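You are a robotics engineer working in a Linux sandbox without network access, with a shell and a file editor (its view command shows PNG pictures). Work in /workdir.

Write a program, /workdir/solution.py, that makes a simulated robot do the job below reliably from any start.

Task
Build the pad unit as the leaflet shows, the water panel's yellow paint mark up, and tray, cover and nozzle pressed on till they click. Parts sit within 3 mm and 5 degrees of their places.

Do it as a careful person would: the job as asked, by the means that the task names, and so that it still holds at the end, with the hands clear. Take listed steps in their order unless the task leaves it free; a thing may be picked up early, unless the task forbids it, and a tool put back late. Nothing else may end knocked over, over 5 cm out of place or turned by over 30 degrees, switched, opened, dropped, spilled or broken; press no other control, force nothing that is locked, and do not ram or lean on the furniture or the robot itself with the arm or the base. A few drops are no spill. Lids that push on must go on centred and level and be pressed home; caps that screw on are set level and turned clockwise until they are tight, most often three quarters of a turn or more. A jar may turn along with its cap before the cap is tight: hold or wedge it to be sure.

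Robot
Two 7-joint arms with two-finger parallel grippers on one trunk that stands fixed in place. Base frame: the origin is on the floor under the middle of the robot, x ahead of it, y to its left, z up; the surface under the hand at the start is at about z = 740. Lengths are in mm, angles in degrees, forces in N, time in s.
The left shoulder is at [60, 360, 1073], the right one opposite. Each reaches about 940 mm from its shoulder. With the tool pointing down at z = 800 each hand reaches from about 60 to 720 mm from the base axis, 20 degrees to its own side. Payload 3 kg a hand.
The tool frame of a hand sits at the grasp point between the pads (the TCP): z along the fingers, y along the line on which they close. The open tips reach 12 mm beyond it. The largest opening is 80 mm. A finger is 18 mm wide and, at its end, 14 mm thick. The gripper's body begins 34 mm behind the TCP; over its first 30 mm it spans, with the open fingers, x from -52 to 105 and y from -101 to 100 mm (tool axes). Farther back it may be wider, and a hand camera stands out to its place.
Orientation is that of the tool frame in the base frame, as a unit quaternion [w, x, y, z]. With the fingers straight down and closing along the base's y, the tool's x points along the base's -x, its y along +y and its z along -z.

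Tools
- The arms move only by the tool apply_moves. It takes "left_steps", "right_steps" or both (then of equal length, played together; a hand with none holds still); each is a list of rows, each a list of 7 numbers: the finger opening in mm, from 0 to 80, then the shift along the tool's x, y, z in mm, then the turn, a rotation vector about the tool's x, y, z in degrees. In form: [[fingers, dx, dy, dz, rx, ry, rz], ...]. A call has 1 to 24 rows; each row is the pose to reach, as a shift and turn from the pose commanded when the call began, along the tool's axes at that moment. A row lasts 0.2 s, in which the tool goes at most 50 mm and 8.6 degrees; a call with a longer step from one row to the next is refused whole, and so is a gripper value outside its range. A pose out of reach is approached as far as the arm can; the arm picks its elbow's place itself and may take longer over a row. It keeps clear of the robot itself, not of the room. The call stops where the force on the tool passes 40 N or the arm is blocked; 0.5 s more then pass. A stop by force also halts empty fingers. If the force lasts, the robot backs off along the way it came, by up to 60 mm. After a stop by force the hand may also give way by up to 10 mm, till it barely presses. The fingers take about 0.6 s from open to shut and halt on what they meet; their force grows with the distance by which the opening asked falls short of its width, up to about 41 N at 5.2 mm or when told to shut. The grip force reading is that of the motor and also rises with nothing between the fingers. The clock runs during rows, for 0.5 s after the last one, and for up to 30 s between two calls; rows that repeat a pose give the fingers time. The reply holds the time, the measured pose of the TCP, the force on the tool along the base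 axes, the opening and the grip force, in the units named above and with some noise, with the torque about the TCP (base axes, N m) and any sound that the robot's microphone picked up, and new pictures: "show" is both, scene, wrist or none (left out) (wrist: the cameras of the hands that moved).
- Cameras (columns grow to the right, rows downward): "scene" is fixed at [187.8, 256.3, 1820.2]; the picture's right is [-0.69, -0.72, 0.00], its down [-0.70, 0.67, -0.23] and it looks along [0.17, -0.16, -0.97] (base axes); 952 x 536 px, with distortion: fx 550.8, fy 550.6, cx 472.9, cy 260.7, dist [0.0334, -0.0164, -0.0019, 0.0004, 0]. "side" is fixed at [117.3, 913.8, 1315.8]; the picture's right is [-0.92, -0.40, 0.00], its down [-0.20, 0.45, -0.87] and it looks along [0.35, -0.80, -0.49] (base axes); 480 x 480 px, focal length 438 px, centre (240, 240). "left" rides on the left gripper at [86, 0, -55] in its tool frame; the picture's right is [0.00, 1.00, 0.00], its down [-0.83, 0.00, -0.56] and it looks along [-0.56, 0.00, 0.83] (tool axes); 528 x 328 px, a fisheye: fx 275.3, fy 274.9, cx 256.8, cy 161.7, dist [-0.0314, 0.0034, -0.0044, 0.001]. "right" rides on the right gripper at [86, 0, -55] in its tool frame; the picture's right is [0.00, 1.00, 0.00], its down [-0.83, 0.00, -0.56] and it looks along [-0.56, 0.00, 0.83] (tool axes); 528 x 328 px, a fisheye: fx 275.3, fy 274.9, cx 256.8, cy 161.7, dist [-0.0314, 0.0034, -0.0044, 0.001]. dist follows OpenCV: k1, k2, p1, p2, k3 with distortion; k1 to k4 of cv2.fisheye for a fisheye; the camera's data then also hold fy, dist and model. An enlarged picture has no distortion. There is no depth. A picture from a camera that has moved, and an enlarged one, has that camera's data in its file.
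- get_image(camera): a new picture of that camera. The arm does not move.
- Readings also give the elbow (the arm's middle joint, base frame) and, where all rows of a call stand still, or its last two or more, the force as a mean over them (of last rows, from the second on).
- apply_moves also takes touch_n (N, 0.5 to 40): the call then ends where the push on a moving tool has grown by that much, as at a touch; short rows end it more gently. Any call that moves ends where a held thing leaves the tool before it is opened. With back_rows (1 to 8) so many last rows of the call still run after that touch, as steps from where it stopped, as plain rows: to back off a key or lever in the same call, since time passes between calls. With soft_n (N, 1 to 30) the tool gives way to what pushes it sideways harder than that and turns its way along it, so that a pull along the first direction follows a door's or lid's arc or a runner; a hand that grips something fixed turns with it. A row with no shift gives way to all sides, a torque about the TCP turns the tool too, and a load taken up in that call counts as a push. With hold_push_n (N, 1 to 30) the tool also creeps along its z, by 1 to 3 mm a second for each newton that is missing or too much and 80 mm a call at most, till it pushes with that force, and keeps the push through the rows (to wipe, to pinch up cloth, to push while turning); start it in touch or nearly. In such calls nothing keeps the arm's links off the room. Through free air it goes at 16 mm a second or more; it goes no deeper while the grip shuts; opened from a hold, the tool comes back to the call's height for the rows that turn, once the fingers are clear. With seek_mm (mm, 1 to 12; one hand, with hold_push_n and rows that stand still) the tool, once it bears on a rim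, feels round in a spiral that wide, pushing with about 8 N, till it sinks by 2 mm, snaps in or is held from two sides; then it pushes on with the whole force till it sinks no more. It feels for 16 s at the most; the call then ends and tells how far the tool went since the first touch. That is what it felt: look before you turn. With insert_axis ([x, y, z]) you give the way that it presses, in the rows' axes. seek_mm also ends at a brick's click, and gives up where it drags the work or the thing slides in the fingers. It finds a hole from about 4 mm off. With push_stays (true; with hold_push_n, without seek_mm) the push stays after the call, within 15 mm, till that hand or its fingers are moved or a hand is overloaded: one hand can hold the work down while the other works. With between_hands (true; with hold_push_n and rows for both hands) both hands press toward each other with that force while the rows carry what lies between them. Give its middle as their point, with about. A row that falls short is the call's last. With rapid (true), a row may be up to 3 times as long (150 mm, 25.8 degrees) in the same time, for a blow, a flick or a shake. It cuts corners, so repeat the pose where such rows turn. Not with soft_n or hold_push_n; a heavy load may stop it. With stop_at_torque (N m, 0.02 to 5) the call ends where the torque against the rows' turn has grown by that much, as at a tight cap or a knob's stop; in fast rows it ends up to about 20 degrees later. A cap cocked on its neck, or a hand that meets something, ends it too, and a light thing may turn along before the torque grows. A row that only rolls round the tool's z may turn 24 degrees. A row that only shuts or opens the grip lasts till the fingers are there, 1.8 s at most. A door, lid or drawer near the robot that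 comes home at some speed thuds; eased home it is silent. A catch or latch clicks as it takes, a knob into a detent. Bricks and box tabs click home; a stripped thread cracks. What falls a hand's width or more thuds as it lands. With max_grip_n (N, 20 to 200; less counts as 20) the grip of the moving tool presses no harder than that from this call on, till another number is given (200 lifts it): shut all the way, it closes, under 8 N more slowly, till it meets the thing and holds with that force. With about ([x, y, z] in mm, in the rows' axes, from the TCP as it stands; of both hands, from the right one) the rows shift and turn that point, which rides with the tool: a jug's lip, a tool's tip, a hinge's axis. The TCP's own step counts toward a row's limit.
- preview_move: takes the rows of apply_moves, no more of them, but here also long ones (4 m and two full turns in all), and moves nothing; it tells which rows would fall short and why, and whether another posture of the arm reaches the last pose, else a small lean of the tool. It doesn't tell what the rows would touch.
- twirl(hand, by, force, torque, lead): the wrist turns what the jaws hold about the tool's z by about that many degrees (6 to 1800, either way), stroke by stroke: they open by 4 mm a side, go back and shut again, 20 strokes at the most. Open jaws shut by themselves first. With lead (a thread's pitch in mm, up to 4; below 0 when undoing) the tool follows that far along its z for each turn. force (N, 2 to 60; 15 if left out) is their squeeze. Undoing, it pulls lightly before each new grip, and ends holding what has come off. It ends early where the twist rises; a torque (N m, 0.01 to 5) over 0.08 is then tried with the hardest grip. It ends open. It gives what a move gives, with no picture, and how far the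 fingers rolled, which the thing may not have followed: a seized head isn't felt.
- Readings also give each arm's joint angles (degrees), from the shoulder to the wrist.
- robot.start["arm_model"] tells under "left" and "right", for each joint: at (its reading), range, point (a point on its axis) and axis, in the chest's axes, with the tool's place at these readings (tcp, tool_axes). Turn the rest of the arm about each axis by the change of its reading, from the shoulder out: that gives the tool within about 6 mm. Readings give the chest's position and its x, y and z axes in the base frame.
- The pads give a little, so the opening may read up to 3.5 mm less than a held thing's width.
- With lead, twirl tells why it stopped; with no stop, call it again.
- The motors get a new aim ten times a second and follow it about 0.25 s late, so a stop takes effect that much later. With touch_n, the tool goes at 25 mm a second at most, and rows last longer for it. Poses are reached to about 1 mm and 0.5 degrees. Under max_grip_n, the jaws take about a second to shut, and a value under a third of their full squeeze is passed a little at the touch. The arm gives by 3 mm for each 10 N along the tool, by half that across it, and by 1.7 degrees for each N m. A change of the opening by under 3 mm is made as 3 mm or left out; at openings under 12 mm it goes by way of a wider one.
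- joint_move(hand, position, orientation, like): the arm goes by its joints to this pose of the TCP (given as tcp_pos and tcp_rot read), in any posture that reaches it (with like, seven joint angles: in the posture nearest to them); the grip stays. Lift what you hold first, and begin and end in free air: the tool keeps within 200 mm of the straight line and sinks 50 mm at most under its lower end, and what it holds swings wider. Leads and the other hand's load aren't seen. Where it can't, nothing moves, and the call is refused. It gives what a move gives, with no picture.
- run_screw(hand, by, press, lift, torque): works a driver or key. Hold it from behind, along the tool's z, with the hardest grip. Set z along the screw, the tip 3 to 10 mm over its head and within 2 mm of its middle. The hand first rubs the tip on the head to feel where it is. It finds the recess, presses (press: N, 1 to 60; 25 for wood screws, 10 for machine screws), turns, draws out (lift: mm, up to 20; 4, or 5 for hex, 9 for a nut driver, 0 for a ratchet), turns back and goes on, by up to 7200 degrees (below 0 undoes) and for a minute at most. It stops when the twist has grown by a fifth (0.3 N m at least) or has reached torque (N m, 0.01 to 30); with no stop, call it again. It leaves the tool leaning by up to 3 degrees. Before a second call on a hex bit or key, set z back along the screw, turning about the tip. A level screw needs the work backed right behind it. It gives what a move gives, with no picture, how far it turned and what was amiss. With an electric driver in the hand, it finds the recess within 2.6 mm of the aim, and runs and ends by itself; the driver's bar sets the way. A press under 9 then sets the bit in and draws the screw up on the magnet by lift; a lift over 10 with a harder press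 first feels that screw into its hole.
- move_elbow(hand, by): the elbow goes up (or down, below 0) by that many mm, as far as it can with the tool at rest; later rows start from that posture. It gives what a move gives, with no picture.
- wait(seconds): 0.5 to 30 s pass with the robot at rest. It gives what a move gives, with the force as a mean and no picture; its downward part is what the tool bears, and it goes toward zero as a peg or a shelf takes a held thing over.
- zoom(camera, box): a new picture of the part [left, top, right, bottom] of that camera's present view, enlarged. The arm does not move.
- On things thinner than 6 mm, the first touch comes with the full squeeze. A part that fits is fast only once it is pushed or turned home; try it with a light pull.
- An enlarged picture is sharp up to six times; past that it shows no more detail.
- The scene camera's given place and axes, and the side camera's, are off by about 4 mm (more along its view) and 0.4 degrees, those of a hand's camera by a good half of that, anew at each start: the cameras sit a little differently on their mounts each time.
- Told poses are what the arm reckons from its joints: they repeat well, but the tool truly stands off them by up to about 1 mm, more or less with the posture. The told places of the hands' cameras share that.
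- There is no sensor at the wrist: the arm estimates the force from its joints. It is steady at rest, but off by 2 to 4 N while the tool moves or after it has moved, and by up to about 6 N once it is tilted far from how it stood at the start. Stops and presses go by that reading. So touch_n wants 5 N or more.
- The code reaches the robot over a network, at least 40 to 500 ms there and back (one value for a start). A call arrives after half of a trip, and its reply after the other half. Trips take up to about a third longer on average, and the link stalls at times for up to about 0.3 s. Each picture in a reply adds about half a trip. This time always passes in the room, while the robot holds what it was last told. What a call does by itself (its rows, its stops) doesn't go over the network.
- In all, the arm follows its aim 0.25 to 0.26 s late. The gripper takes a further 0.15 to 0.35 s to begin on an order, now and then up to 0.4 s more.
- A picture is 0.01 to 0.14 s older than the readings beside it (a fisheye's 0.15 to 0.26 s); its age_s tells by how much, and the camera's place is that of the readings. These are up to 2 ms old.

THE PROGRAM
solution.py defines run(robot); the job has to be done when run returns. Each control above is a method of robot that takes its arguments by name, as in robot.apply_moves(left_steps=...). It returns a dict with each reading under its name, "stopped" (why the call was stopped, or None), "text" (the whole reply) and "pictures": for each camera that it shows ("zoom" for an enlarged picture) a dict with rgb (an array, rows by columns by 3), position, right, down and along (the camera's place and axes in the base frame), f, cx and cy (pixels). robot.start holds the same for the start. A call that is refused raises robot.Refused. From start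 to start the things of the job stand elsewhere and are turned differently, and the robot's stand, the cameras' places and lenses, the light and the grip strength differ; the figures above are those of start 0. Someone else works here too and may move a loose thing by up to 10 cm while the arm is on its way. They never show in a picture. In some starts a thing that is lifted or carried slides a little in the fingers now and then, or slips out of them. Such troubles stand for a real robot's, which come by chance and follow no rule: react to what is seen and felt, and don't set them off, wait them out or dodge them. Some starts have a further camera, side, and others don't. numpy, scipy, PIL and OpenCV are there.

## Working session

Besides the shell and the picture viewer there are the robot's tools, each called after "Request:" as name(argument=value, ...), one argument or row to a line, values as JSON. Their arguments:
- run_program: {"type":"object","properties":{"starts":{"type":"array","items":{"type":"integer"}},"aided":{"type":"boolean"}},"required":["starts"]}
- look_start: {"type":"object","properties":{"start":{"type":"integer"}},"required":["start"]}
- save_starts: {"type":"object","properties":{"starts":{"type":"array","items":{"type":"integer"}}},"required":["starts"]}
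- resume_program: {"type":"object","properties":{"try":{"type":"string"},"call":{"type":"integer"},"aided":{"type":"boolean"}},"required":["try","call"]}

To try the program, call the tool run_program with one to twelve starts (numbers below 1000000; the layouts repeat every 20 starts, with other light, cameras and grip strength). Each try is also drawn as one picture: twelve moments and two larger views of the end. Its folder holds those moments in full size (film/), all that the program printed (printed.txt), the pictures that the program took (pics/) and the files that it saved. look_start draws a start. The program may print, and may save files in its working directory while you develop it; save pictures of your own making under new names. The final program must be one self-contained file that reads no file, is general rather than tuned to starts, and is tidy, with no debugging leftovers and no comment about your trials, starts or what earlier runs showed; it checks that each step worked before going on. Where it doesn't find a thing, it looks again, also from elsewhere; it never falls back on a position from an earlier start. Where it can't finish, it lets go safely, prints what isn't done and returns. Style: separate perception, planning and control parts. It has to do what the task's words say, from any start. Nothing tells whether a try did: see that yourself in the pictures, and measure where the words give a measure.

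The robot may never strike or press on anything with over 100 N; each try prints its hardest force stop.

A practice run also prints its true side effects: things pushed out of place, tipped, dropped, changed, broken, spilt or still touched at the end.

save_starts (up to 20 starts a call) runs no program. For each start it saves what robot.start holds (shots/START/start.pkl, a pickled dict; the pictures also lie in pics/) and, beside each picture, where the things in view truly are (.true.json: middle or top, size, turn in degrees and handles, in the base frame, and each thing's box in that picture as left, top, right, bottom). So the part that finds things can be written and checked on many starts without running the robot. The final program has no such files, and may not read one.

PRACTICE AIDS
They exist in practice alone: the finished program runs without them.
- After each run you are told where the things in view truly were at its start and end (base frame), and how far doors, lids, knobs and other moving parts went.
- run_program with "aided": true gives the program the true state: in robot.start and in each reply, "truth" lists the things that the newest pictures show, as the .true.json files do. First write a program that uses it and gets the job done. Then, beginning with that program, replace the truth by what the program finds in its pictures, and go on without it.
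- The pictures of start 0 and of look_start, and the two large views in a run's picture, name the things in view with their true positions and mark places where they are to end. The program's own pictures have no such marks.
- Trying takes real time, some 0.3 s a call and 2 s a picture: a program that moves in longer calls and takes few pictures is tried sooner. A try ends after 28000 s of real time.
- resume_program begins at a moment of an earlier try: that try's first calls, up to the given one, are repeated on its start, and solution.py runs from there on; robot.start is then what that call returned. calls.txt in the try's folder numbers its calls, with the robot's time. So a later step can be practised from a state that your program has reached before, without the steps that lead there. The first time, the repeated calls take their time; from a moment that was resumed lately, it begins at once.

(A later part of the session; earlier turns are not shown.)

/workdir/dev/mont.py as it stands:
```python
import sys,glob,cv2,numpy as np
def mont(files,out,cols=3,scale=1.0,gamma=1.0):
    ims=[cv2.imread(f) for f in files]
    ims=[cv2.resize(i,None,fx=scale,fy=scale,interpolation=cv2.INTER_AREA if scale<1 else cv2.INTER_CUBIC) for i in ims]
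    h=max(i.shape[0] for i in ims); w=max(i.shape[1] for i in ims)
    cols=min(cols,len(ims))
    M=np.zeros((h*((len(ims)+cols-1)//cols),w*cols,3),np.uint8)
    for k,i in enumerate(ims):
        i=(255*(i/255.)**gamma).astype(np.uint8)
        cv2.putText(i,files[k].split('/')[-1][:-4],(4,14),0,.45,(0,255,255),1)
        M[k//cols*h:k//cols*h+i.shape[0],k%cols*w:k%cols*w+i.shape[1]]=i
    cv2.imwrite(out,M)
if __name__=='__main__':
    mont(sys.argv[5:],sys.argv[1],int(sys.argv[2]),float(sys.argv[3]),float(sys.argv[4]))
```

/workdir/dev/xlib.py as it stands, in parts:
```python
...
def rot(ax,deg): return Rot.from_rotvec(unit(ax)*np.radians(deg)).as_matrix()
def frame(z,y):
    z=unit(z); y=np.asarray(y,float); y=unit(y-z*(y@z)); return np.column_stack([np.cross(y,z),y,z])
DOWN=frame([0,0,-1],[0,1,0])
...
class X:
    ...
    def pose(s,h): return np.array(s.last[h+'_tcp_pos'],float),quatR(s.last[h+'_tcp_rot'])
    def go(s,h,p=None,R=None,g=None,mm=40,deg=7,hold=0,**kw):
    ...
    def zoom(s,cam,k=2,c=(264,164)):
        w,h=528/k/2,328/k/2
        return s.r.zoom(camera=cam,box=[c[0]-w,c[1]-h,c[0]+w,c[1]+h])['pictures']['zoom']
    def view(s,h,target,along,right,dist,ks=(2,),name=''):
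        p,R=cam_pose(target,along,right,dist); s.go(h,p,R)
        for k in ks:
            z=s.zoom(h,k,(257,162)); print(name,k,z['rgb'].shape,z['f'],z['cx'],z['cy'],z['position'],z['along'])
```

```bash
cd /workdir; ls runs/004_start7/pics | grep png | tr '\n' ' '; python3 dev/mont.py v/m.png 3 1 0.55 $(ls runs/004_start7/pics/*zoom.png | head -9)
```

```text
000_left.png 000_right.png 000_scene.png 000_side.png 005_zoom.png 007_zoom.png 010_zoom.png 015_zoom.png 017_zoom.png 020_zoom.png 025_zoom.png 029_zoom.png 033_zoom.png 034_side.png 035_zoom.png 
```

View /workdir/v/m.png

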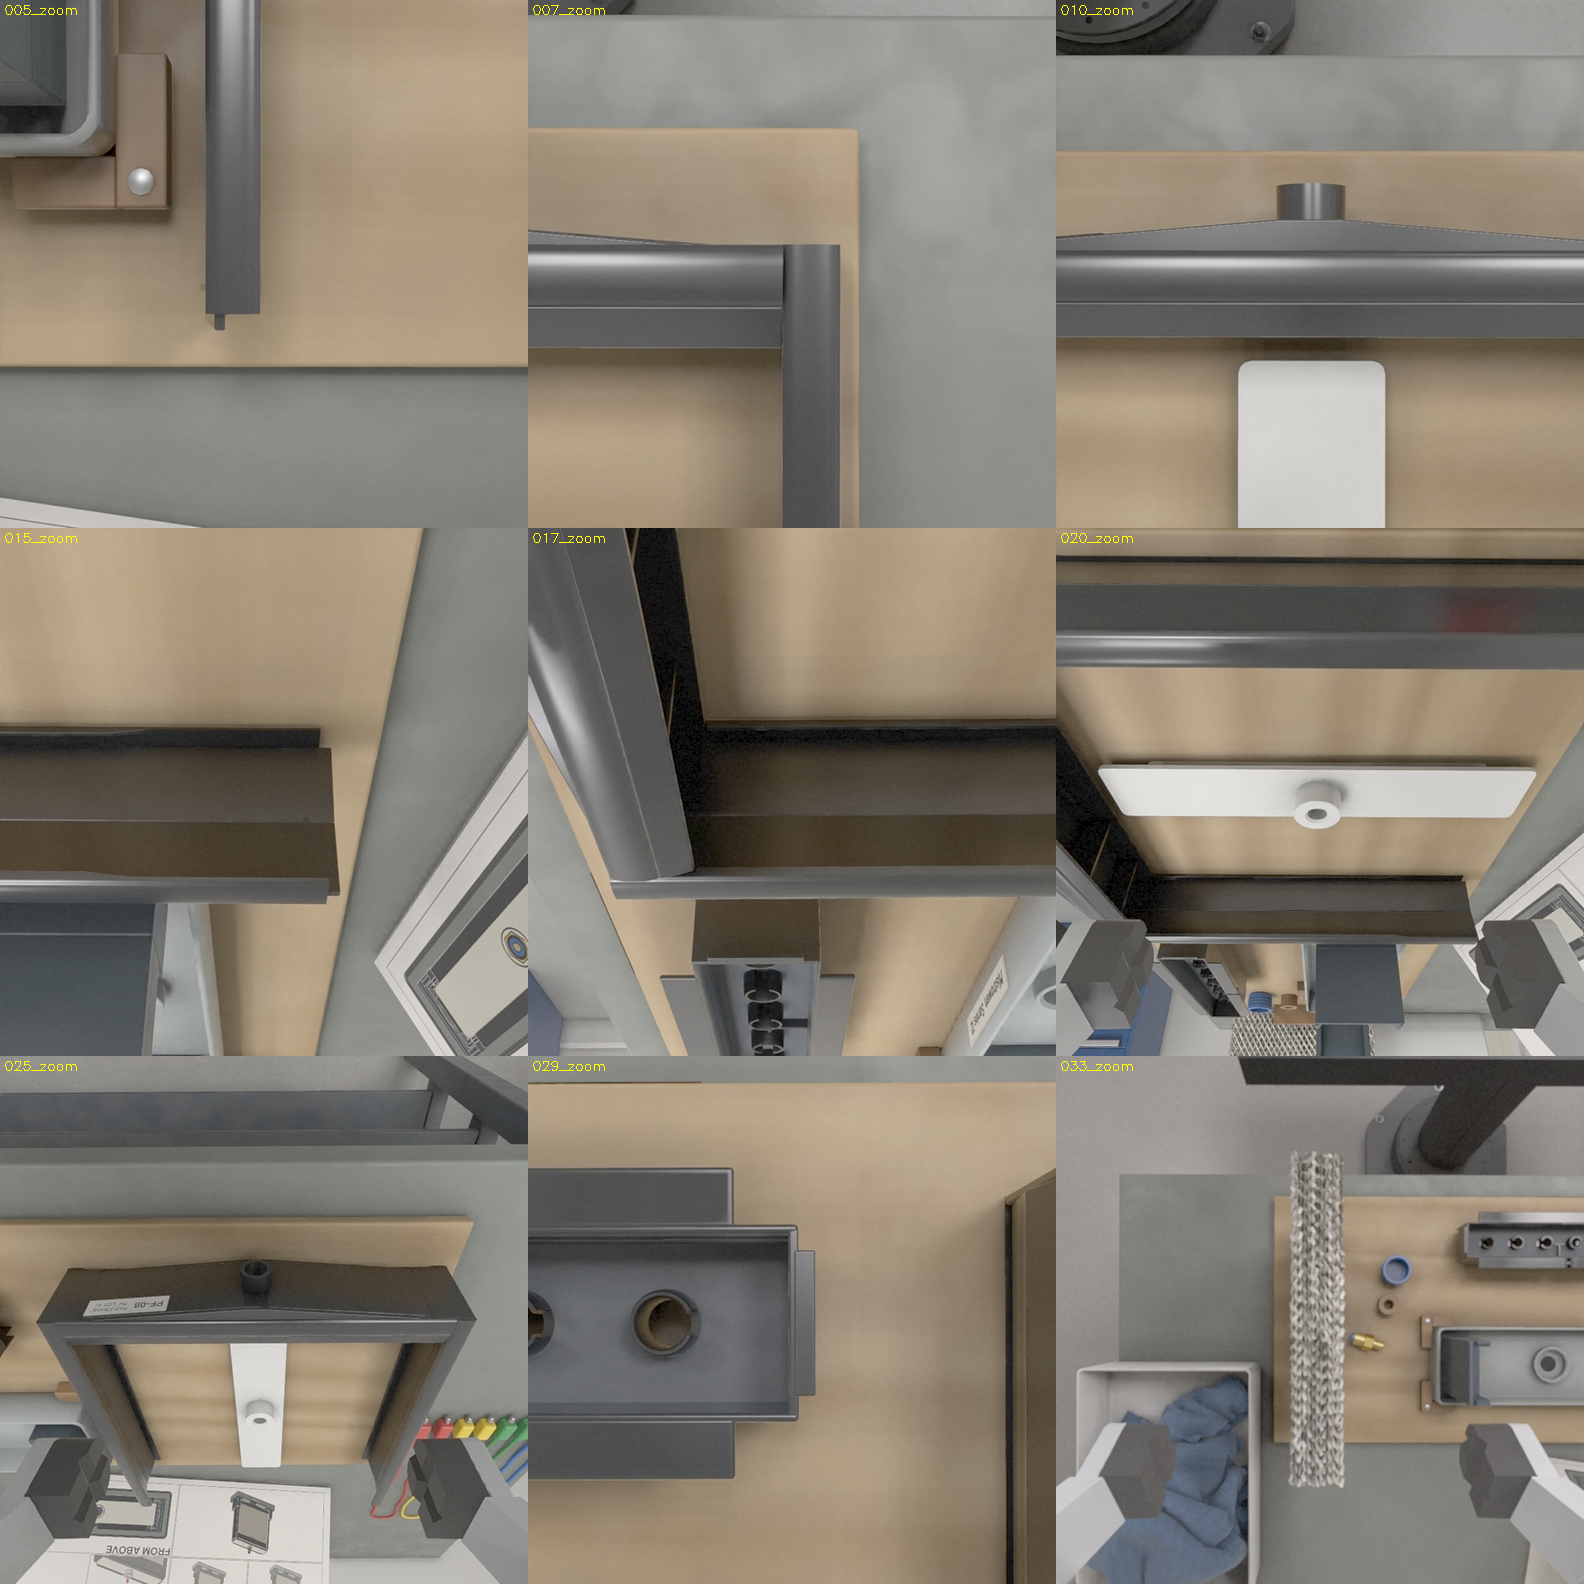

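View /workdir/runs/004_start7/film.png

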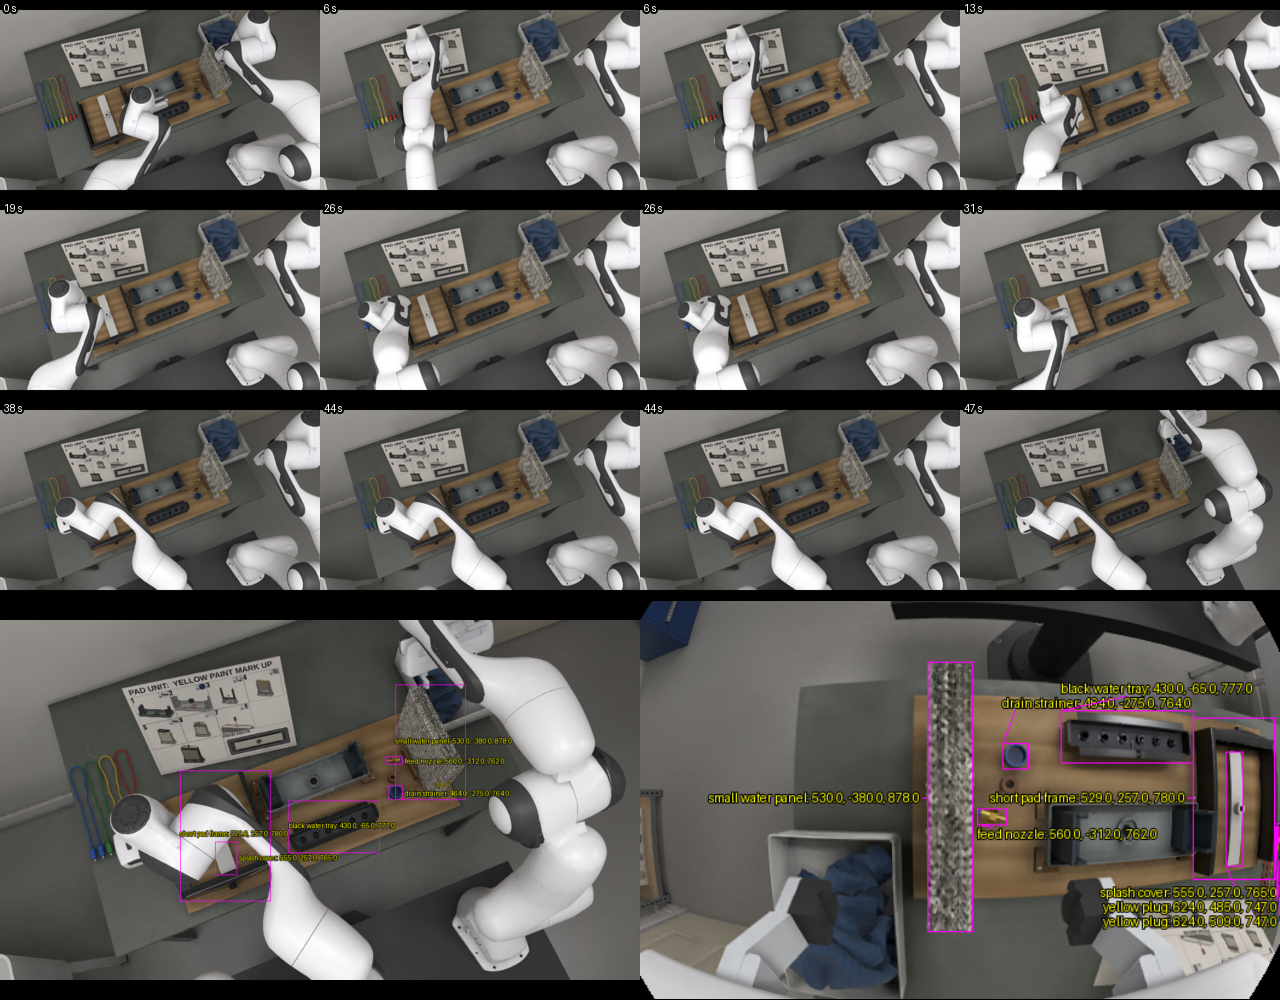

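```bash
cd /workdir; cat > dev/e3.py <<'EOF'
def run(robot):
    x=X(robot)
    x.go('right',[400,-520,1200],DOWN)
    x.go('left',[450,200,1150],DOWN)
    x.view('left',[790,130,880],[1,0,-.8],[0,1,0],330,(),'leaf')
    for c in ((290,235),(375,200),(350,140),(205,130)): x.zoom('left',5,c)
    x.go('left',[450,250,1100],DOWN)
    x.go('right',[450,-350,1200],rot([0,0,1],90)@DOWN)
    x.view('right',[450,250,1200],[0,1,0],[-1,0,0],520,(3,),'hand y')
    print(x.pose('left'))
    x.go('left',[450,250,1100],rot([0,0,1],-90)@DOWN)
    x.zoom('right',3,(257,162)); print(x.pose('left'))
    x.go('left',[450,250,1100],rot([0,0,1],-90)@DOWN,g=0,hold=4)
    x.zoom('right',6,(257,205))
    x.go('left',[450,100,1200],frame([0,-1,0],[-1,0,0]),g=80)
    x.zoom('right',2.2,(257,162)); print(x.pose('left'))
    print(x.last['text'])
EOF
cat dev/xlib.py dev/e3.py > solution.py
```

```text
(no output)
```

Request:
run_program(
  starts=[7],
)

```text
start 7: the program ran to its end; ended at 27 s after 18 calls; force stops 0; side effects: none; picture: runs/005_start7/film.png
truly, at the start (base frame, mm): drain strainer middle [464.0, -275.0, 764.0], turned -105.0 degrees; short pad frame middle [529.0, 257.0, 780.0], turned -90.0 degrees; small water panel middle [530.0, -380.0, 878.0], turned -31.0 degrees; black water tray middle [430.0, -65.0, 777.0], turned -90.0 degrees; splash cover middle [555.0, 257.0, 765.0], turned 0.0 degrees; feed nozzle middle [560.0, -312.0, 762.0], turned -16.0 degrees; pad kit board middle [530.0, -20.0, 761.0], turned -90.0 degrees; drain base middle [590.0, -65.0, 804.0], turned -90.0 degrees
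truly, at the end (base frame, mm): drain strainer middle [464.0, -275.0, 764.0], turned -105.0 degrees; short pad frame middle [529.0, 257.0, 780.0], turned -90.0 degrees; small water panel middle [530.0, -380.0, 878.0], turned -31.0 degrees; black water tray middle [430.0, -65.0, 777.0], turned -90.0 degrees; splash cover middle [555.0, 257.0, 765.0], turned 0.0 degrees; feed nozzle middle [560.0, -312.0, 762.0], turned -16.0 degrees
hand y 3 (528, 528, 3) 782.2 263.2 263.0 [ 450.4 -271.3 1200.1] [-0.003   1.      0.0029]
(array([ 449.2,  249.4, 1099.4]), array([[-0.999996  ,  0.00199799,  0.00200199],
       [ 0.00200199,  0.999996  ,  0.00199799],
       [-0.00199799,  0.00200199, -0.999996  ]]))
(array([ 449.8,  249.9, 1100.7]), array([[ 1.41342403e-03,  9.99995006e-01,  2.82684806e-03],
       [ 9.99999001e-01, -1.41342403e-03, -1.99777248e-06],
       [ 1.99777248e-06,  2.82684806e-03, -9.99996004e-01]]))
(array([ 449.7,   99.1, 1199.5]), array([[-0.00299399, -0.99999101, -0.00300298],
       [ 0.00300298,  0.00299399, -0.99999101],
       [ 0.99999101, -0.00300298,  0.00299399]]))
time: 26.7
left_tcp_pos: [449.7, 99.1, 1199.5]
left_tcp_rot: [-0.501, -0.498, 0.501, -0.501]
left_wrist_force: [-2.9, -2.0, -0.1]
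left_moment: [-0.21, 0.12, 0.37]
left_width: 79.6
left_grasp_force: 0.0
left_joint angles: [32.4, -23.5, -20.1, 146.1, 91.4, 74.4, 54.8]
left_elbow: [29.2, 412.8, 1394.2]
right_tcp_pos: [450.6, -177.2, 1240.2]
right_tcp_rot: [-0.331, 0.625, -0.624, -0.333]
right_wrist_force: [-0.7, 1.9, 1.4]
right_moment: [-0.33, -0.14, 0.08]
right_width: 80.0
right_grasp_force: 0.1
right_joint angles: [34.2, -33.8, -23.1, 136.5, 45.7, 67.4, -92.4]
right_elbow: [-15.1, -449.9, 1377.8]
left joints allow a turn about the tool's z of: [260.0, -60.0]
chest position: [0.1, 0.0, 1073.1]
chest axes: [[1.0, 0.0, -0.0002], [0.0, 1.0, 0.0], [0.0002, 0.0, 1.0]]
```

```bash
cd /workdir; R=$(ls -d runs/* | tail -1); ls $R/pics | grep png | tr '\n' ' '; python3 dev/mont.py v/m.png 4 0.9 0.8 $(ls $R/pics/*zoom.png | head -9)
```

```text
000_left.png 000_right.png 000_scene.png 000_side.png 005_zoom.png 006_zoom.png 007_zoom.png 008_zoom.png 013_zoom.png 016_zoom.png 018_zoom.png 022_zoom.png 
```

View /workdir/v/m.png

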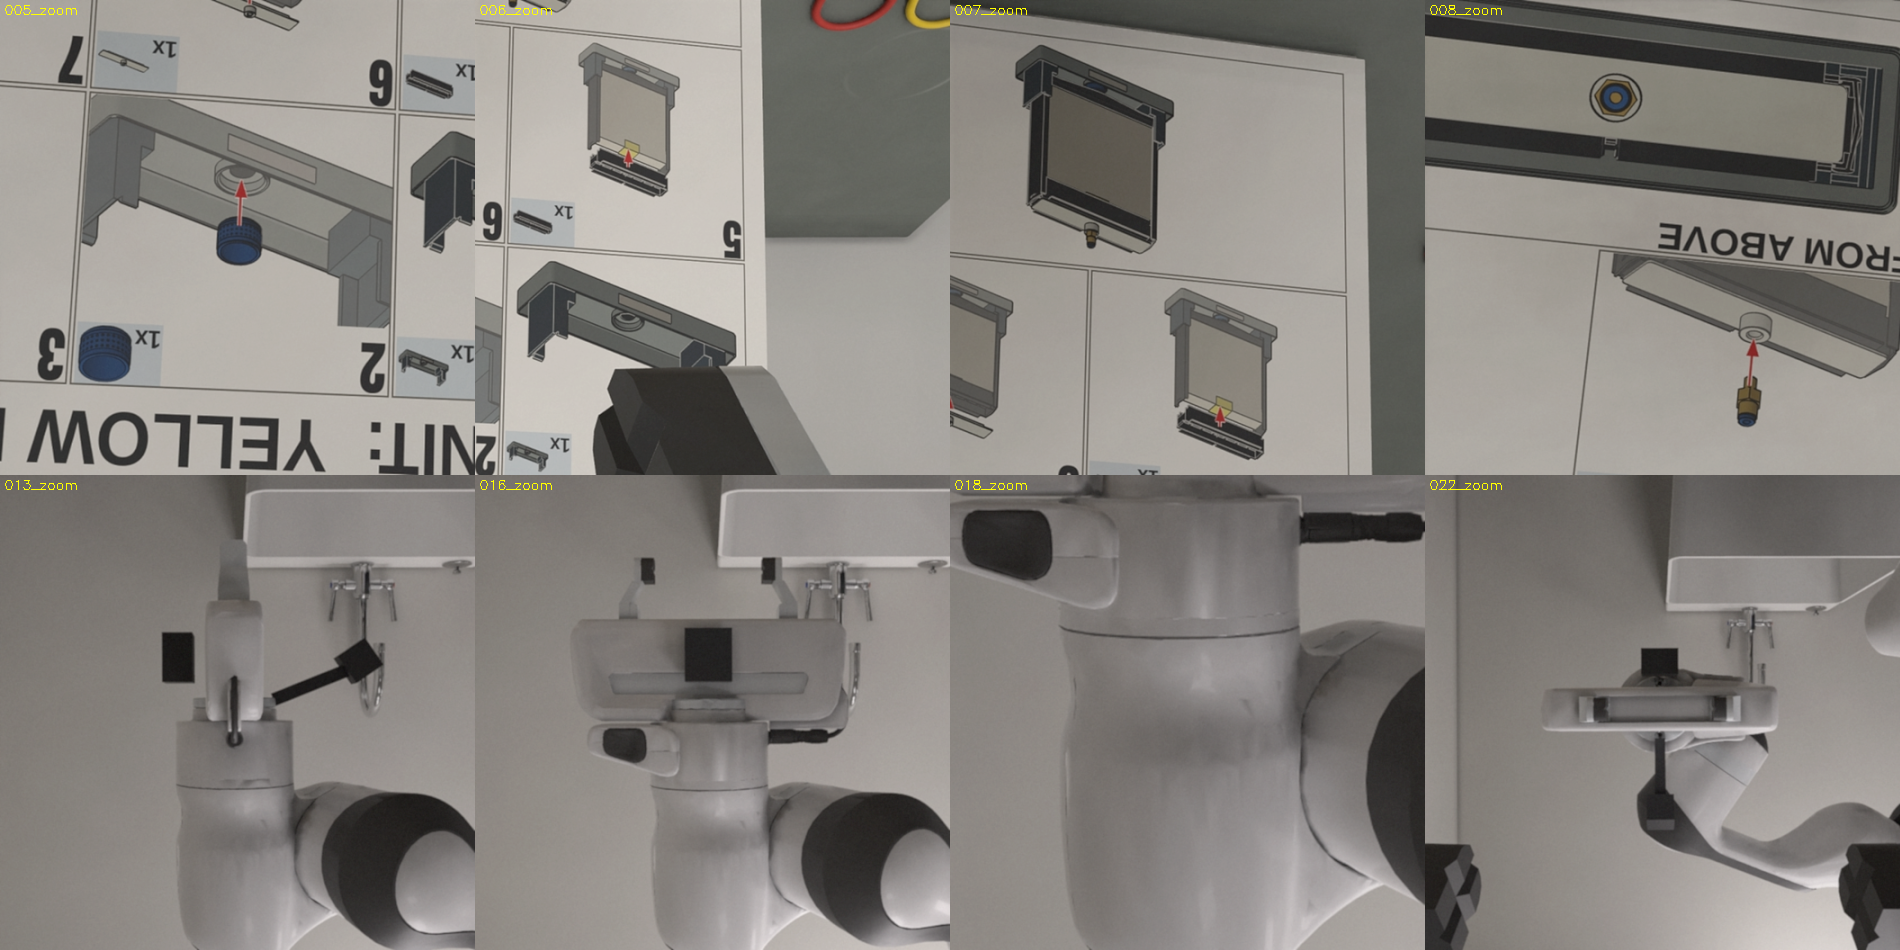

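```bash
cd /workdir; cat > dev/kin.py <<'EOF'
import numpy as np, pickle
from scipy.spatial.transform import Rotation as Rot
from xlib import *
class Arm:
    def __init__(s,start,h):
        m=start['arm_model'][h]; c=np.array(start['chest position'])
        s.at=np.array(m['at']); s.rng=np.array(m['range']); s.pt=np.array(m['point'])+c; s.ax=np.array(m['axis']); s.ax/=np.linalg.norm(s.ax,axis=1)[:,None]
        s.tcp=np.array(m['tcp'])+c; s.R=np.array(m['tool_axes']).T
    def fk(s,q):
        R=np.eye(3); t=np.zeros(3); P=[];A=[]
        E=Rot.from_rotvec(s.ax*np.radians(q-s.at)[:,None]).as_matrix()
        for i in range(7):
            P.append(R@s.pt[i]+t); A.append(R@s.ax[i])
            t=t+R@(s.pt[i]-E[i]@s.pt[i]); R=R@E[i]
        return R@s.tcp+t,R@s.R,np.array(P),np.array(A)
    def ik(s,p,R,q,n=80,pull=.1):
        q=np.array(q,float); mid=s.rng.mean(1); half=(s.rng[:,1]-s.rng[:,0])/2
        for it in range(n):
            p0,R0,P,A=s.fk(q)
            e=np.r_[(p-p0)/300,Rot.from_matrix(R@R0.T).as_rotvec()]
            J=np.vstack([np.cross(A,p0-P).T/300,A.T])
            Ji=J.T@np.linalg.inv(J@J.T+1e-3*np.eye(6))
            u=(q-mid)/half
            dq=Ji@e-(np.eye(7)-Ji@J)@(u**5+.05*u)*(pull*3 if it<n-15 else 0)
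            dq*=min(1,.3/max(1e-9,np.abs(dq).max()))
            q=np.clip(q+np.degrees(dq),s.rng[:,0],s.rng[:,1])
        p0,R0,P,A=s.fk(q)
        err=np.linalg.norm(p-p0)+5*np.degrees(Rot.from_matrix(R@R0.T).magnitude())
        return q,err,np.minimum(q-s.rng[:,0],s.rng[:,1]-q).min(),P
    def path(s,poses,q):
        out=[];prev=None
        for p,R in poses:
            p=np.array(p,float)
            p0,R0=s.fk(np.array(q,float))[:2]; w=Rot.from_matrix(R@R0.T).as_rotvec()
            for k in range(1,6): q,e,m,P=s.ik(p0+(p-p0)*k/6,Rot.from_rotvec(w*k/6).as_matrix()@R0,q,n=25)
            q,e,m,P=s.ik(p,R,q,n=50); out.append((q,e,m,P))
        return out
st=pickle.load(open('/workdir/shots/0/start.pkl','rb'))
L=Arm(st,'left'); Rr=Arm(st,'right')
def show(name,out):
    print(name,' | '.join('%s e%.0f m%.0f wz%.0f'%(np.round(q).astype(int).tolist(),e,m,P[4][2]) for q,e,m,P in out))
BOARDS=[(430,130),(430,-70),(580,-70),(580,30),(530,80),(580,130)]
EOF
cd dev; cat > k1.py <<'EOF'
from kin import *
np.set_printoptions(linewidth=200)
print(L.fk(np.array([33.6, -28.8, -15.0, 134.6, -7.7, 73.4, 22.9]))[0], Rr.fk(np.array([34.2, -33.8, -23.1, 136.5, 45.7, 67.4, -92.4]))[0])
for name,flip in (('cam near/bottom',0),('cam far/top',180)):
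  for beta in (0,20):
    print(name,beta)
    for bx,by in BOARDS:
        G=rot([0,1,0],beta)@rot([0,0,1],flip)@DOWN
        up=rot([0,1,0],-90)
        q0=L.at.copy()
        if flip: q0[6]=-150
        s=200
        show((bx,by),L.path([([bx-133+s,by+277+127,802],G),([bx+60-22,by-45+127,797+s+90],up@G),([bx+60-22,by-45+127,797+s],up@G)],q0))
EOF
python3 k1.py
```

```text
[ 450.93061927  250.28016499 1150.80751013] [ 450.45047552 -176.96150084 1240.00520591]
cam near/bottom 0
(430, 130) [-12, 19, -9, 142, 9, 19, -28] e0 m32 wz1009 | [-39, -99, 94, 158, 164, 18, -66] e7 m0 wz1051 | [-33, -99, 116, 155, 164, 14, -49] e115 m0 wz935
(430, -70) [2, 16, 1, 148, -1, 16, 4] e0 m26 wz1009 | [136, 78, -77, 143, 75, -18, 17] e0 m15 wz1003 | [131, 82, -65, 138, 85, -24, 18] e0 m9 wz913
(580, -70) [3, 31, 0, 118, 0, 30, 3] e0 m56 wz1009 | [108, 73, -76, 127, 46, -26, 35] e0 m7 wz1015 | [105, 83, -68, 123, 56, -28, 37] e0 m5 wz927
(580, 30) [-4, 32, -3, 117, 3, 31, -9] e0 m57 wz1009 | [104, 72, -82, 142, 19, -33, 59] e55 m0 wz1042 | [103, 87, -74, 140, 26, -33, 70] e55 m0 wz967
(530, 80) [-8, 27, -5, 126, 5, 27, -16] e0 m48 wz1009 | [101, 34, -65, 154, 37, -33, 18] e268 m0 wz1003 | [109, 92, -75, 154, 19, -33, 83] e111 m0 wz987
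(580, 130) [-11, 35, -6, 113, 6, 33, -20] e0 m61 wz1009 | [56, 16, -29, 152, 29, -33, 0] e372 m0 wz1005 | [96, 93, -76, 149, 16, -33, 85] e191 m0 wz989
cam near/bottom 20
(430, 130) [-10, 24, -10, 129, -4, 46, -16] e0 m45 wz1025 | [-31, -38, 65, 173, 20, -33, 25] e6 m0 wz1083 | [-59, -53, 94, 174, 6, -33, 58] e125 m0 wz1026
(430, -70) [2, 21, 1, 134, 1, 45, 2] e0 m40 wz1027 | [11, -14, 37, 142, -97, 40, 119] e52 m0 wz1210 | [40, 0, 11, 143, -110, 51, 119] e119 m0 wz1134
(580, -70) [2, 39, 0, 100, 1, 60, 2] e0 m60 wz1027 | [38, 7, -2, 121, -109, 36, 119] e42 m0 wz1208 | [-36, 63, 84, 128, -144, 81, 109] e0 m10 wz1095
(580, 30) [-3, 40, -4, 99, 0, 61, -7] e0 m59 wz1026 | [60, -2, -34, 130, -122, 30, 119] e78 m0 wz1216 | [-55, 66, 87, 139, -149, 75, 106] e0 m13 wz1090
(530, 80) [-6, 34, -6, 110, -1, 56, -11] e0 m64 wz1026 | [105, -60, -74, 149, -135, 70, 102] e0 m17 wz1174 | [112, -67, -88, 151, -151, 76, 105] e0 m13 wz1089
(580, 130) [-9, 43, -7, 94, -1, 62, -15] e0 m56 wz1026 | [80, 11, -55, 146, 32, -33, -7] e78 m0 wz1076 | [86, 43, -68, 149, 6, -33, 41] e129 m0 wz1006
cam far/top 0
(430, 130) [-73, 28, 45, 139, -46, 28, -169] e0 m35 wz1009 | [-55, -80, 89, 174, 6, -33, -103] e137 m0 wz1068 | [-53, -99, 110, 174, 13, -33, -79] e127 m0 wz1012
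(430, -70) [-30, 18, 28, 147, -28, 19, -156] e0 m27 wz1009 | [17, -8, 38, 145, -115, 64, -34] e0 m29 wz1160 | [27, 7, 30, 146, -121, 78, -26] e0 m28 wz1076
(580, -70) [-31, 37, 33, 117, -34, 36, -155] e0 m54 wz1009 | [23, 9, 18, 126, -130, 59, -35] e0 m34 wz1159 | [47, 19, -6, 126, -132, 63, -24] e0 m32 wz1077
(580, 30) [-46, 40, 38, 115, -40, 38, -161] e0 m48 wz1009 | [-15, 1, 46, 136, -141, 54, -26] e0 m23 wz1166 | [18, 12, 15, 137, -145, 66, -20] e0 m19 wz1080
(530, 80) [-56, 37, 41, 123, -43, 35, -164] e0 m45 wz1009 | [-23, -16, 51, 147, -143, 47, -14] e0 m21 wz1173 | [-9, 4, 39, 150, -147, 68, -16] e0 m17 wz1081
(580, 130) [-59, 46, 44, 110, -47, 44, -167] e0 m42 wz1009 | [-88, 22, 107, 145, -157, 58, -35] e0 m7 wz1159 | [-78, -39, 101, 141, -151, 47, 21] e0 m13 wz1079
cam far/top 20
(430, 130) [-59, 31, 39, 127, -33, 53, -176] e0 m33 wz1027 | [-101, 60, 125, 167, -128, 62, -75] e0 m7 wz1179 | [-98, 43, 116, 168, -142, 61, -54] e0 m6 wz1116
(430, -70) [-29, 24, 30, 134, -16, 46, -166] e0 m40 wz1026 | [-36, -57, 73, 147, -48, -3, -74] e0 m27 wz1180 | [-45, -72, 84, 146, -59, -13, -48] e0 m20 wz1123
(580, -70) [-29, 46, 36, 99, -27, 65, -161] e0 m48 wz1025 | [7, 7, 30, 121, -111, 39, -54] e0 m53 wz1207 | [22, 16, 16, 122, -120, 44, -41] e0 m44 wz1130
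(580, 30) [-40, 48, 39, 98, -33, 67, -167] e0 m42 wz1026 | [-15, -2, 41, 130, -122, 28, -44] e0 m42 wz1217 | [-2, 9, 31, 132, -133, 39, -34] e0 m31 wz1136
(530, 80) [-49, 43, 40, 108, -35, 63, -169] e0 m40 wz1026 | [-62, -48, 81, 154, -10, -31, -123] e0 m2 wz1113 | [-74, -59, 99, 154, -2, -33, -115] e69 m0 wz1033
(580, 130) [-49, 53, 42, 92, -40, 72, -173] e0 m36 wz1026 | [-16, -7, 30, 133, -142, 20, -28] e0 m22 wz1231 | [-5, 3, 21, 137, -150, 33, -21] e0 m14 wz1145
```

```bash
cd /workdir/dev; cat > k1.py <<'EOF'
from kin import *
np.set_printoptions(linewidth=200)
BO=[(430,130),(430,30),(430,-70),(580,-70),(580,30),(530,80)]
for name,flip in (('cam near/bottom',0),('cam far/top',180)):
  for beta in (0,15):
    print(name,beta)
    for bx,by in BO:
        G=rot([0,1,0],beta)@rot([0,0,1],flip)@DOWN
        up=rot([0,1,0],-90)
        q0=L.at.copy()
        if flip: q0[6]=-150
        s=112
        show((bx,by),L.path([([bx-133+s,by+277-127,802],G),([bx+60-22,by-45-127,797+s+90],up@G),([bx+60-22,by-45-127,797+s],up@G)],q0))
EOF
python3 k1.py
```

```text
cam near/bottom 0
(430, 130) [5, 8, 7, 163, -6, 9, 17] e0 m11 wz1009 | [34, 13, 27, 138, -118, 80, 119] e158 m0 wz1076 | [-13, 72, 68, 140, -164, 119, 119] e40 m0 wz957
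(430, 30) [15, 12, 10, 156, -9, 12, 34] e0 m18 wz1009 | [-1, 64, 75, 125, -152, 115, 119] e1 m0 wz1042 | [2, 76, 68, 122, -164, 118, 119] e6 m0 wz952
(430, -70) [28, 17, 9, 146, -9, 17, 45] e0 m28 wz1009 | [127, 95, -85, 106, -2, 22, 99] e0 m4 wz1012 | [126, 99, -80, 102, -7, 24, 110] e1 m0 wz940
(580, -70) [24, 30, 5, 122, -5, 29, 33] e0 m52 wz1009 | [103, 96, -88, 86, -2, 17, 98] e0 m3 wz1011 | [101, 99, -83, 81, -14, 21, 114] e8 m0 wz949
(580, 30) [15, 25, 5, 131, -5, 25, 23] e0 m43 wz1009 | [110, 99, -87, 108, 15, 2, 86] e19 m0 wz1002 | [110, 99, -84, 104, -5, 5, 112] e74 m0 wz977
(530, 80) [11, 19, 5, 143, -5, 19, 20] e0 m31 wz1009 | [121, 99, -82, 122, 31, -3, 73] e18 m0 wz980 | [121, 99, -79, 120, 12, -1, 100] e83 m0 wz955
cam near/bottom 15
(430, 130) [6, 10, 6, 153, 4, 31, 8] e0 m21 wz1025 | [0, 12, 59, 137, -112, 67, 119] e108 m0 wz1118 | [-20, 74, 76, 140, -155, 110, 119] e0 m0 wz1004
(430, 30) [14, 14, 12, 148, 7, 33, 19] e0 m26 wz1024 | [28, 23, 38, 120, -108, 72, 119] e79 m0 wz1113 | [-2, 75, 74, 123, -150, 109, 119] e1 m0 wz1004
(430, -70) [22, 20, 14, 138, 7, 35, 30] e0 m36 wz1022 | [126, 81, -81, 106, 6, 21, 83] e0 m18 wz1042 | [124, 89, -76, 104, 7, 20, 90] e0 m10 wz963
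(580, -70) [20, 34, 8, 111, 3, 49, 25] e0 m63 wz1023 | [102, 82, -78, 86, 6, 17, 79] e0 m17 wz1037 | [100, 90, -76, 83, 4, 17, 89] e0 m9 wz961
(580, 30) [12, 29, 6, 120, 2, 46, 17] e0 m54 wz1024 | [108, 82, -78, 107, 25, 3, 62] e0 m17 wz1012 | [107, 92, -75, 104, 26, 2, 71] e0 m7 wz935
(530, 80) [9, 22, 6, 133, 3, 40, 13] e0 m41 wz1024 | [21, 24, 32, 117, -116, 62, 119] e79 m0 wz1112 | [-11, 68, 71, 120, -151, 94, 119] e0 m0 wz1004
cam far/top 0
(430, 130) [-10, 9, 19, 162, -16, 10, -155] e0 m12 wz1009 | [50, 12, 11, 137, -117, 77, -28] e0 m37 wz1077 | [65, 26, -3, 133, -116, 79, -18] e0 m41 wz993
(430, 30) [4, 12, 19, 156, -18, 13, -140] e0 m18 wz1009 | [63, 23, 3, 120, -110, 77, -34] e0 m54 wz1072 | [74, 35, -8, 116, -108, 75, -25] e0 m56 wz988
(430, -70) [14, 18, 21, 146, -21, 18, -126] e0 m28 wz1009 | [74, 36, -6, 100, -103, 74, -42] e0 m61 wz1064 | [81, 47, -13, 96, -99, 71, -35] e0 m52 wz981
(580, -70) [5, 32, 23, 121, -24, 31, -134] e0 m53 wz1009 | [72, 49, -22, 80, -99, 55, -45] e0 m50 wz1061 | [74, 61, -26, 75, -96, 54, -39] e0 m38 wz977
(580, 30) [-7, 28, 25, 129, -25, 27, -142] e0 m45 wz1009 | [66, 35, -17, 102, -114, 58, -34] e0 m50 wz1072 | [77, 49, -30, 97, -108, 54, -25] e0 m50 wz989
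(530, 80) [-12, 21, 24, 142, -24, 21, -146] e0 m32 wz1009 | [58, 24, -5, 118, -119, 67, -31] e0 m45 wz1074 | [75, 38, -22, 114, -115, 63, -20] e0 m49 wz992
cam far/top 15
(430, 130) [-7, 11, 18, 153, -1, 31, -168] e0 m21 wz1024 | [24, 8, 34, 136, -110, 62, -38] e0 m38 wz1120 | [43, 20, 15, 134, -115, 67, -27] e0 m40 wz1038
(430, 30) [0, 15, 24, 148, 0, 32, -156] e0 m26 wz1023 | [50, 19, 15, 120, -103, 65, -43] e0 m54 wz1114 | [61, 29, 2, 117, -105, 64, -34] e0 m57 wz1033
(430, -70) [7, 22, 28, 138, -3, 35, -144] e0 m36 wz1020 | [66, 32, 2, 100, -94, 64, -51] e0 m67 wz1106 | [72, 41, -5, 97, -94, 62, -43] e0 m58 wz1025
(580, -70) [0, 38, 29, 110, -15, 50, -144] e0 m61 wz1020 | [63, 45, -11, 80, -91, 48, -58] e0 m54 wz1097 | [67, 55, -19, 76, -89, 45, -51] e0 m44 wz1016
(580, 30) [-12, 34, 30, 119, -17, 47, -151] e0 m55 wz1022 | [53, 31, -4, 101, -106, 49, -47] e0 m58 wz1110 | [65, 42, -19, 98, -105, 44, -37] e0 m57 wz1031
(530, 80) [-16, 25, 29, 132, -14, 41, -156] e0 m42 wz1023 | [43, 21, 8, 117, -111, 55, -42] e0 m53 wz1115 | [59, 31, -8, 114, -113, 53, -31] e0 m51 wz1035
```

```bash
cd /workdir/dev; cat > k1.py <<'EOF'
from kin import *
np.set_printoptions(linewidth=200)
BO=[(430,130),(430,-20),(430,-70),(580,-70),(580,30),(530,80)]
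print('panel right')
for bx,by in BO:
    X0,Y0=bx+60,by-45
    F=frame([0,1,0],[1,0,0])
    show((bx,by),Rr.path([([bx-50,by-360,985],DOWN),([X0,Y0-106,1100+173],F),([X0,Y0-106,1100],F)],Rr.at.copy()))
print('panel left takeover')
for t in (0,20,30):
  print(t)
  for bx,by in BO+[(580,130)]:
    X0,Y0=bx+60,by-45
    F=rot([1,0,0],-t)@frame([0,0,-1],[1,0,0]) # tool x = y cross z
    F=rot([1,0,0],-t)@frame([0,0,-1],[-1,0,0])
    show((bx,by,np.round(F[:,0],1).tolist(),np.round(F[:,2],1).tolist()),L.path([([X0,Y0+20,1200],F),([X0,Y0+20,1040],F)],L.at.copy()))
EOF
python3 k1.py; cd ..; python3 - <<'EOF'
import cv2,numpy as np,json,pickle
ims=[]
for s in range(20):
    d=pickle.load(open(f'shots/{s}/start.pkl','rb'))
    T={t['name']:t for t in json.load(open(f'shots/{s}/pics/000_side.true.json'))['things']}
    im=d['pictures']['side']['rgb'][:,:,::-1]
    if 'small water panel' in T:
        b=T['small water panel']['box']; c=((b[0]+b[2])//2,(b[1]+b[3])//2)
        ims.append(cv2.getRectSubPix(np.ascontiguousarray(im),(180,180),c))
    else: ims.append(np.zeros((180,180,3),np.uint8))
cv2.imwrite('v/m.png',np.vstack([np.hstack(ims[i:i+7]+[ims[0]*0]*(7-len(ims[i:i+7]))) for i in (0,7,14)]))
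EOF
```

```text
panel right
(430, 130) [10, -30, 13, 161, 9, 48, 15] e0 m13 wz1192 | [20, -16, 0, 131, 99, 72, 64] e0 m43 wz1312 | [22, -2, -2, 139, 105, 77, 41] e0 m35 wz1166
(430, -20) [0, -35, -4, 165, -3, 49, -1] e0 m9 wz1192 | [7, -21, -8, 135, 87, 90, 65] e0 m39 wz1310 | [8, -5, -10, 143, 87, 91, 42] e0 m31 wz1165
(430, -70) [-4, -34, -10, 164, -7, 49, -7] e0 m10 wz1192 | [2, -20, -11, 134, 83, 96, 65] e0 m40 wz1310 | [2, -4, -12, 142, 82, 96, 42] e0 m32 wz1166
(580, -70) [-1, -6, -8, 139, -1, 47, -8] e0 m35 wz1192 | [-5, 6, -3, 106, 87, 97, 67] e0 m52 wz1307 | [-11, 18, 3, 113, 84, 95, 49] e0 m61 wz1158
(580, 30) [4, -6, -1, 140, 0, 47, 4] e0 m34 wz1192 | [1, 6, 3, 107, 91, 86, 67] e0 m52 wz1307 | [-6, 18, 11, 114, 90, 85, 48] e0 m60 wz1158
(530, 80) [7, -14, 4, 148, 1, 46, 10] e0 m26 wz1192 | [9, -2, 2, 116, 94, 81, 66] e0 m53 wz1310 | [3, 11, 8, 123, 96, 82, 46] e0 m51 wz1162
panel left takeover
0
(430, 130, [0.0, -1.0, 0.0], [0.0, 0.0, -1.0]) [-66, -55, 63, 108, 48, 100, 84] e0 m35 wz1407 | [-63, -59, 76, 126, 57, 83, 80] e0 m39 wz1247
(430, -20, [0.0, -1.0, 0.0], [0.0, 0.0, -1.0]) [47, 5, -4, 93, 0, 82, 119] e70 m0 wz1407 | [114, 59, -94, 107, 59, 85, 97] e0 m22 wz1247
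(430, -70, [0.0, -1.0, 0.0], [0.0, 0.0, -1.0]) [98, 23, -65, 83, 21, 87, 119] e25 m0 wz1407 | [110, 62, -92, 99, 62, 88, 102] e0 m17 wz1247
(580, -70, [0.0, -1.0, 0.0], [0.0, 0.0, -1.0]) [51, 45, -34, 37, 24, 102, 119] e26 m0 wz1399 | [77, 62, -76, 65, 59, 90, 105] e0 m14 wz1247
(580, 30, [0.0, -1.0, 0.0], [0.0, 0.0, -1.0]) [67, 35, -56, 64, 29, 94, 108] e0 m11 wz1407 | [84, 57, -81, 85, 56, 85, 93] e0 m26 wz1247
(530, 80, [0.0, -1.0, 0.0], [0.0, 0.0, -1.0]) [40, 9, -11, 88, 2, 83, 119] e0 m0 wz1407 | [97, 51, -87, 103, 52, 79, 88] e0 m31 wz1247
(580, 130, [0.0, -1.0, 0.0], [0.0, 0.0, -1.0]) [43, 15, -23, 81, 6, 85, 110] e0 m9 wz1407 | [86, 50, -83, 98, 51, 79, 84] e0 m35 wz1247
20
(430, 130, [0.0, -0.9, 0.3], [0.0, -0.3, -0.9]) [-49, -36, 56, 118, 49, 86, 87] e0 m32 wz1396 | [-59, -46, 73, 132, 67, 76, 74] e0 m42 wz1243
(430, -20, [0.0, -0.9, 0.3], [0.0, -0.3, -0.9]) [-37, -10, 72, 106, 28, 67, 116] e0 m3 wz1381 | [-63, -52, 85, 118, 74, 77, 88] e0 m31 wz1236
(430, -70, [0.0, -0.9, 0.3], [0.0, -0.3, -0.9]) [30, 3, 14, 100, 15, 64, 119] e44 m0 wz1376 | [90, 14, -49, 115, 35, 47, 112] e0 m7 wz1224
(580, -70, [0.0, -0.9, 0.3], [0.0, -0.3, -0.9]) [65, 37, -51, 62, 47, 85, 111] e0 m8 wz1384 | [79, 49, -66, 82, 65, 75, 96] e0 m23 wz1231
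(580, 30, [0.0, -0.9, 0.3], [0.0, -0.3, -0.9]) [49, 18, -28, 81, 27, 76, 108] e0 m11 wz1385 | [81, 40, -68, 96, 60, 71, 87] e0 m32 wz1236
(530, 80, [0.0, -0.9, 0.3], [0.0, -0.3, -0.9]) [14, 3, 11, 99, 19, 70, 110] e0 m9 wz1384 | [47, 9, -22, 115, 28, 51, 99] e0 m20 wz1230
(580, 130, [0.0, -0.9, 0.3], [0.0, -0.3, -0.9]) [23, 9, -5, 91, 21, 75, 103] e0 m16 wz1388 | [59, 18, -44, 107, 37, 59, 88] e0 m31 wz1236
30
(430, 130, [0.0, -0.9, 0.5], [0.0, -0.5, -0.9]) [-34, -28, 45, 122, 50, 79, 87] e0 m32 wz1381 | [-53, -33, 69, 136, 68, 69, 71] e0 m38 wz1234
(430, -20, [0.0, -0.9, 0.5], [0.0, -0.5, -0.9]) [-32, -14, 64, 112, 42, 63, 107] e0 m12 wz1367 | [-61, -43, 87, 122, 78, 70, 83] e0 m36 wz1225
(430, -70, [0.0, -0.9, 0.5], [0.0, -0.5, -0.9]) [6, 0, 36, 107, 27, 55, 119] e2 m0 wz1358 | [49, 8, -5, 120, 38, 37, 106] e0 m13 wz1207
(580, -70, [0.0, -0.9, 0.5], [0.0, -0.5, -0.9]) [59, 28, -37, 73, 45, 74, 108] e0 m11 wz1366 | [75, 40, -56, 88, 67, 66, 91] e0 m28 wz1218
(580, 30, [0.0, -0.9, 0.5], [0.0, -0.5, -0.9]) [38, 14, -15, 88, 33, 69, 104] e0 m15 wz1368 | [66, 26, -47, 101, 55, 60, 85] e0 m34 wz1223
(530, 80, [0.0, -0.9, 0.5], [0.0, -0.5, -0.9]) [8, 1, 15, 104, 30, 66, 103] e0 m16 wz1370 | [28, 8, -4, 118, 38, 48, 90] e0 m29 wz1219
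(580, 130, [0.0, -0.9, 0.5], [0.0, -0.5, -0.9]) [16, 7, 0, 96, 31, 71, 98] e0 m21 wz1374 | [38, 14, -22, 110, 42, 56, 83] e0 m36 wz1225
```

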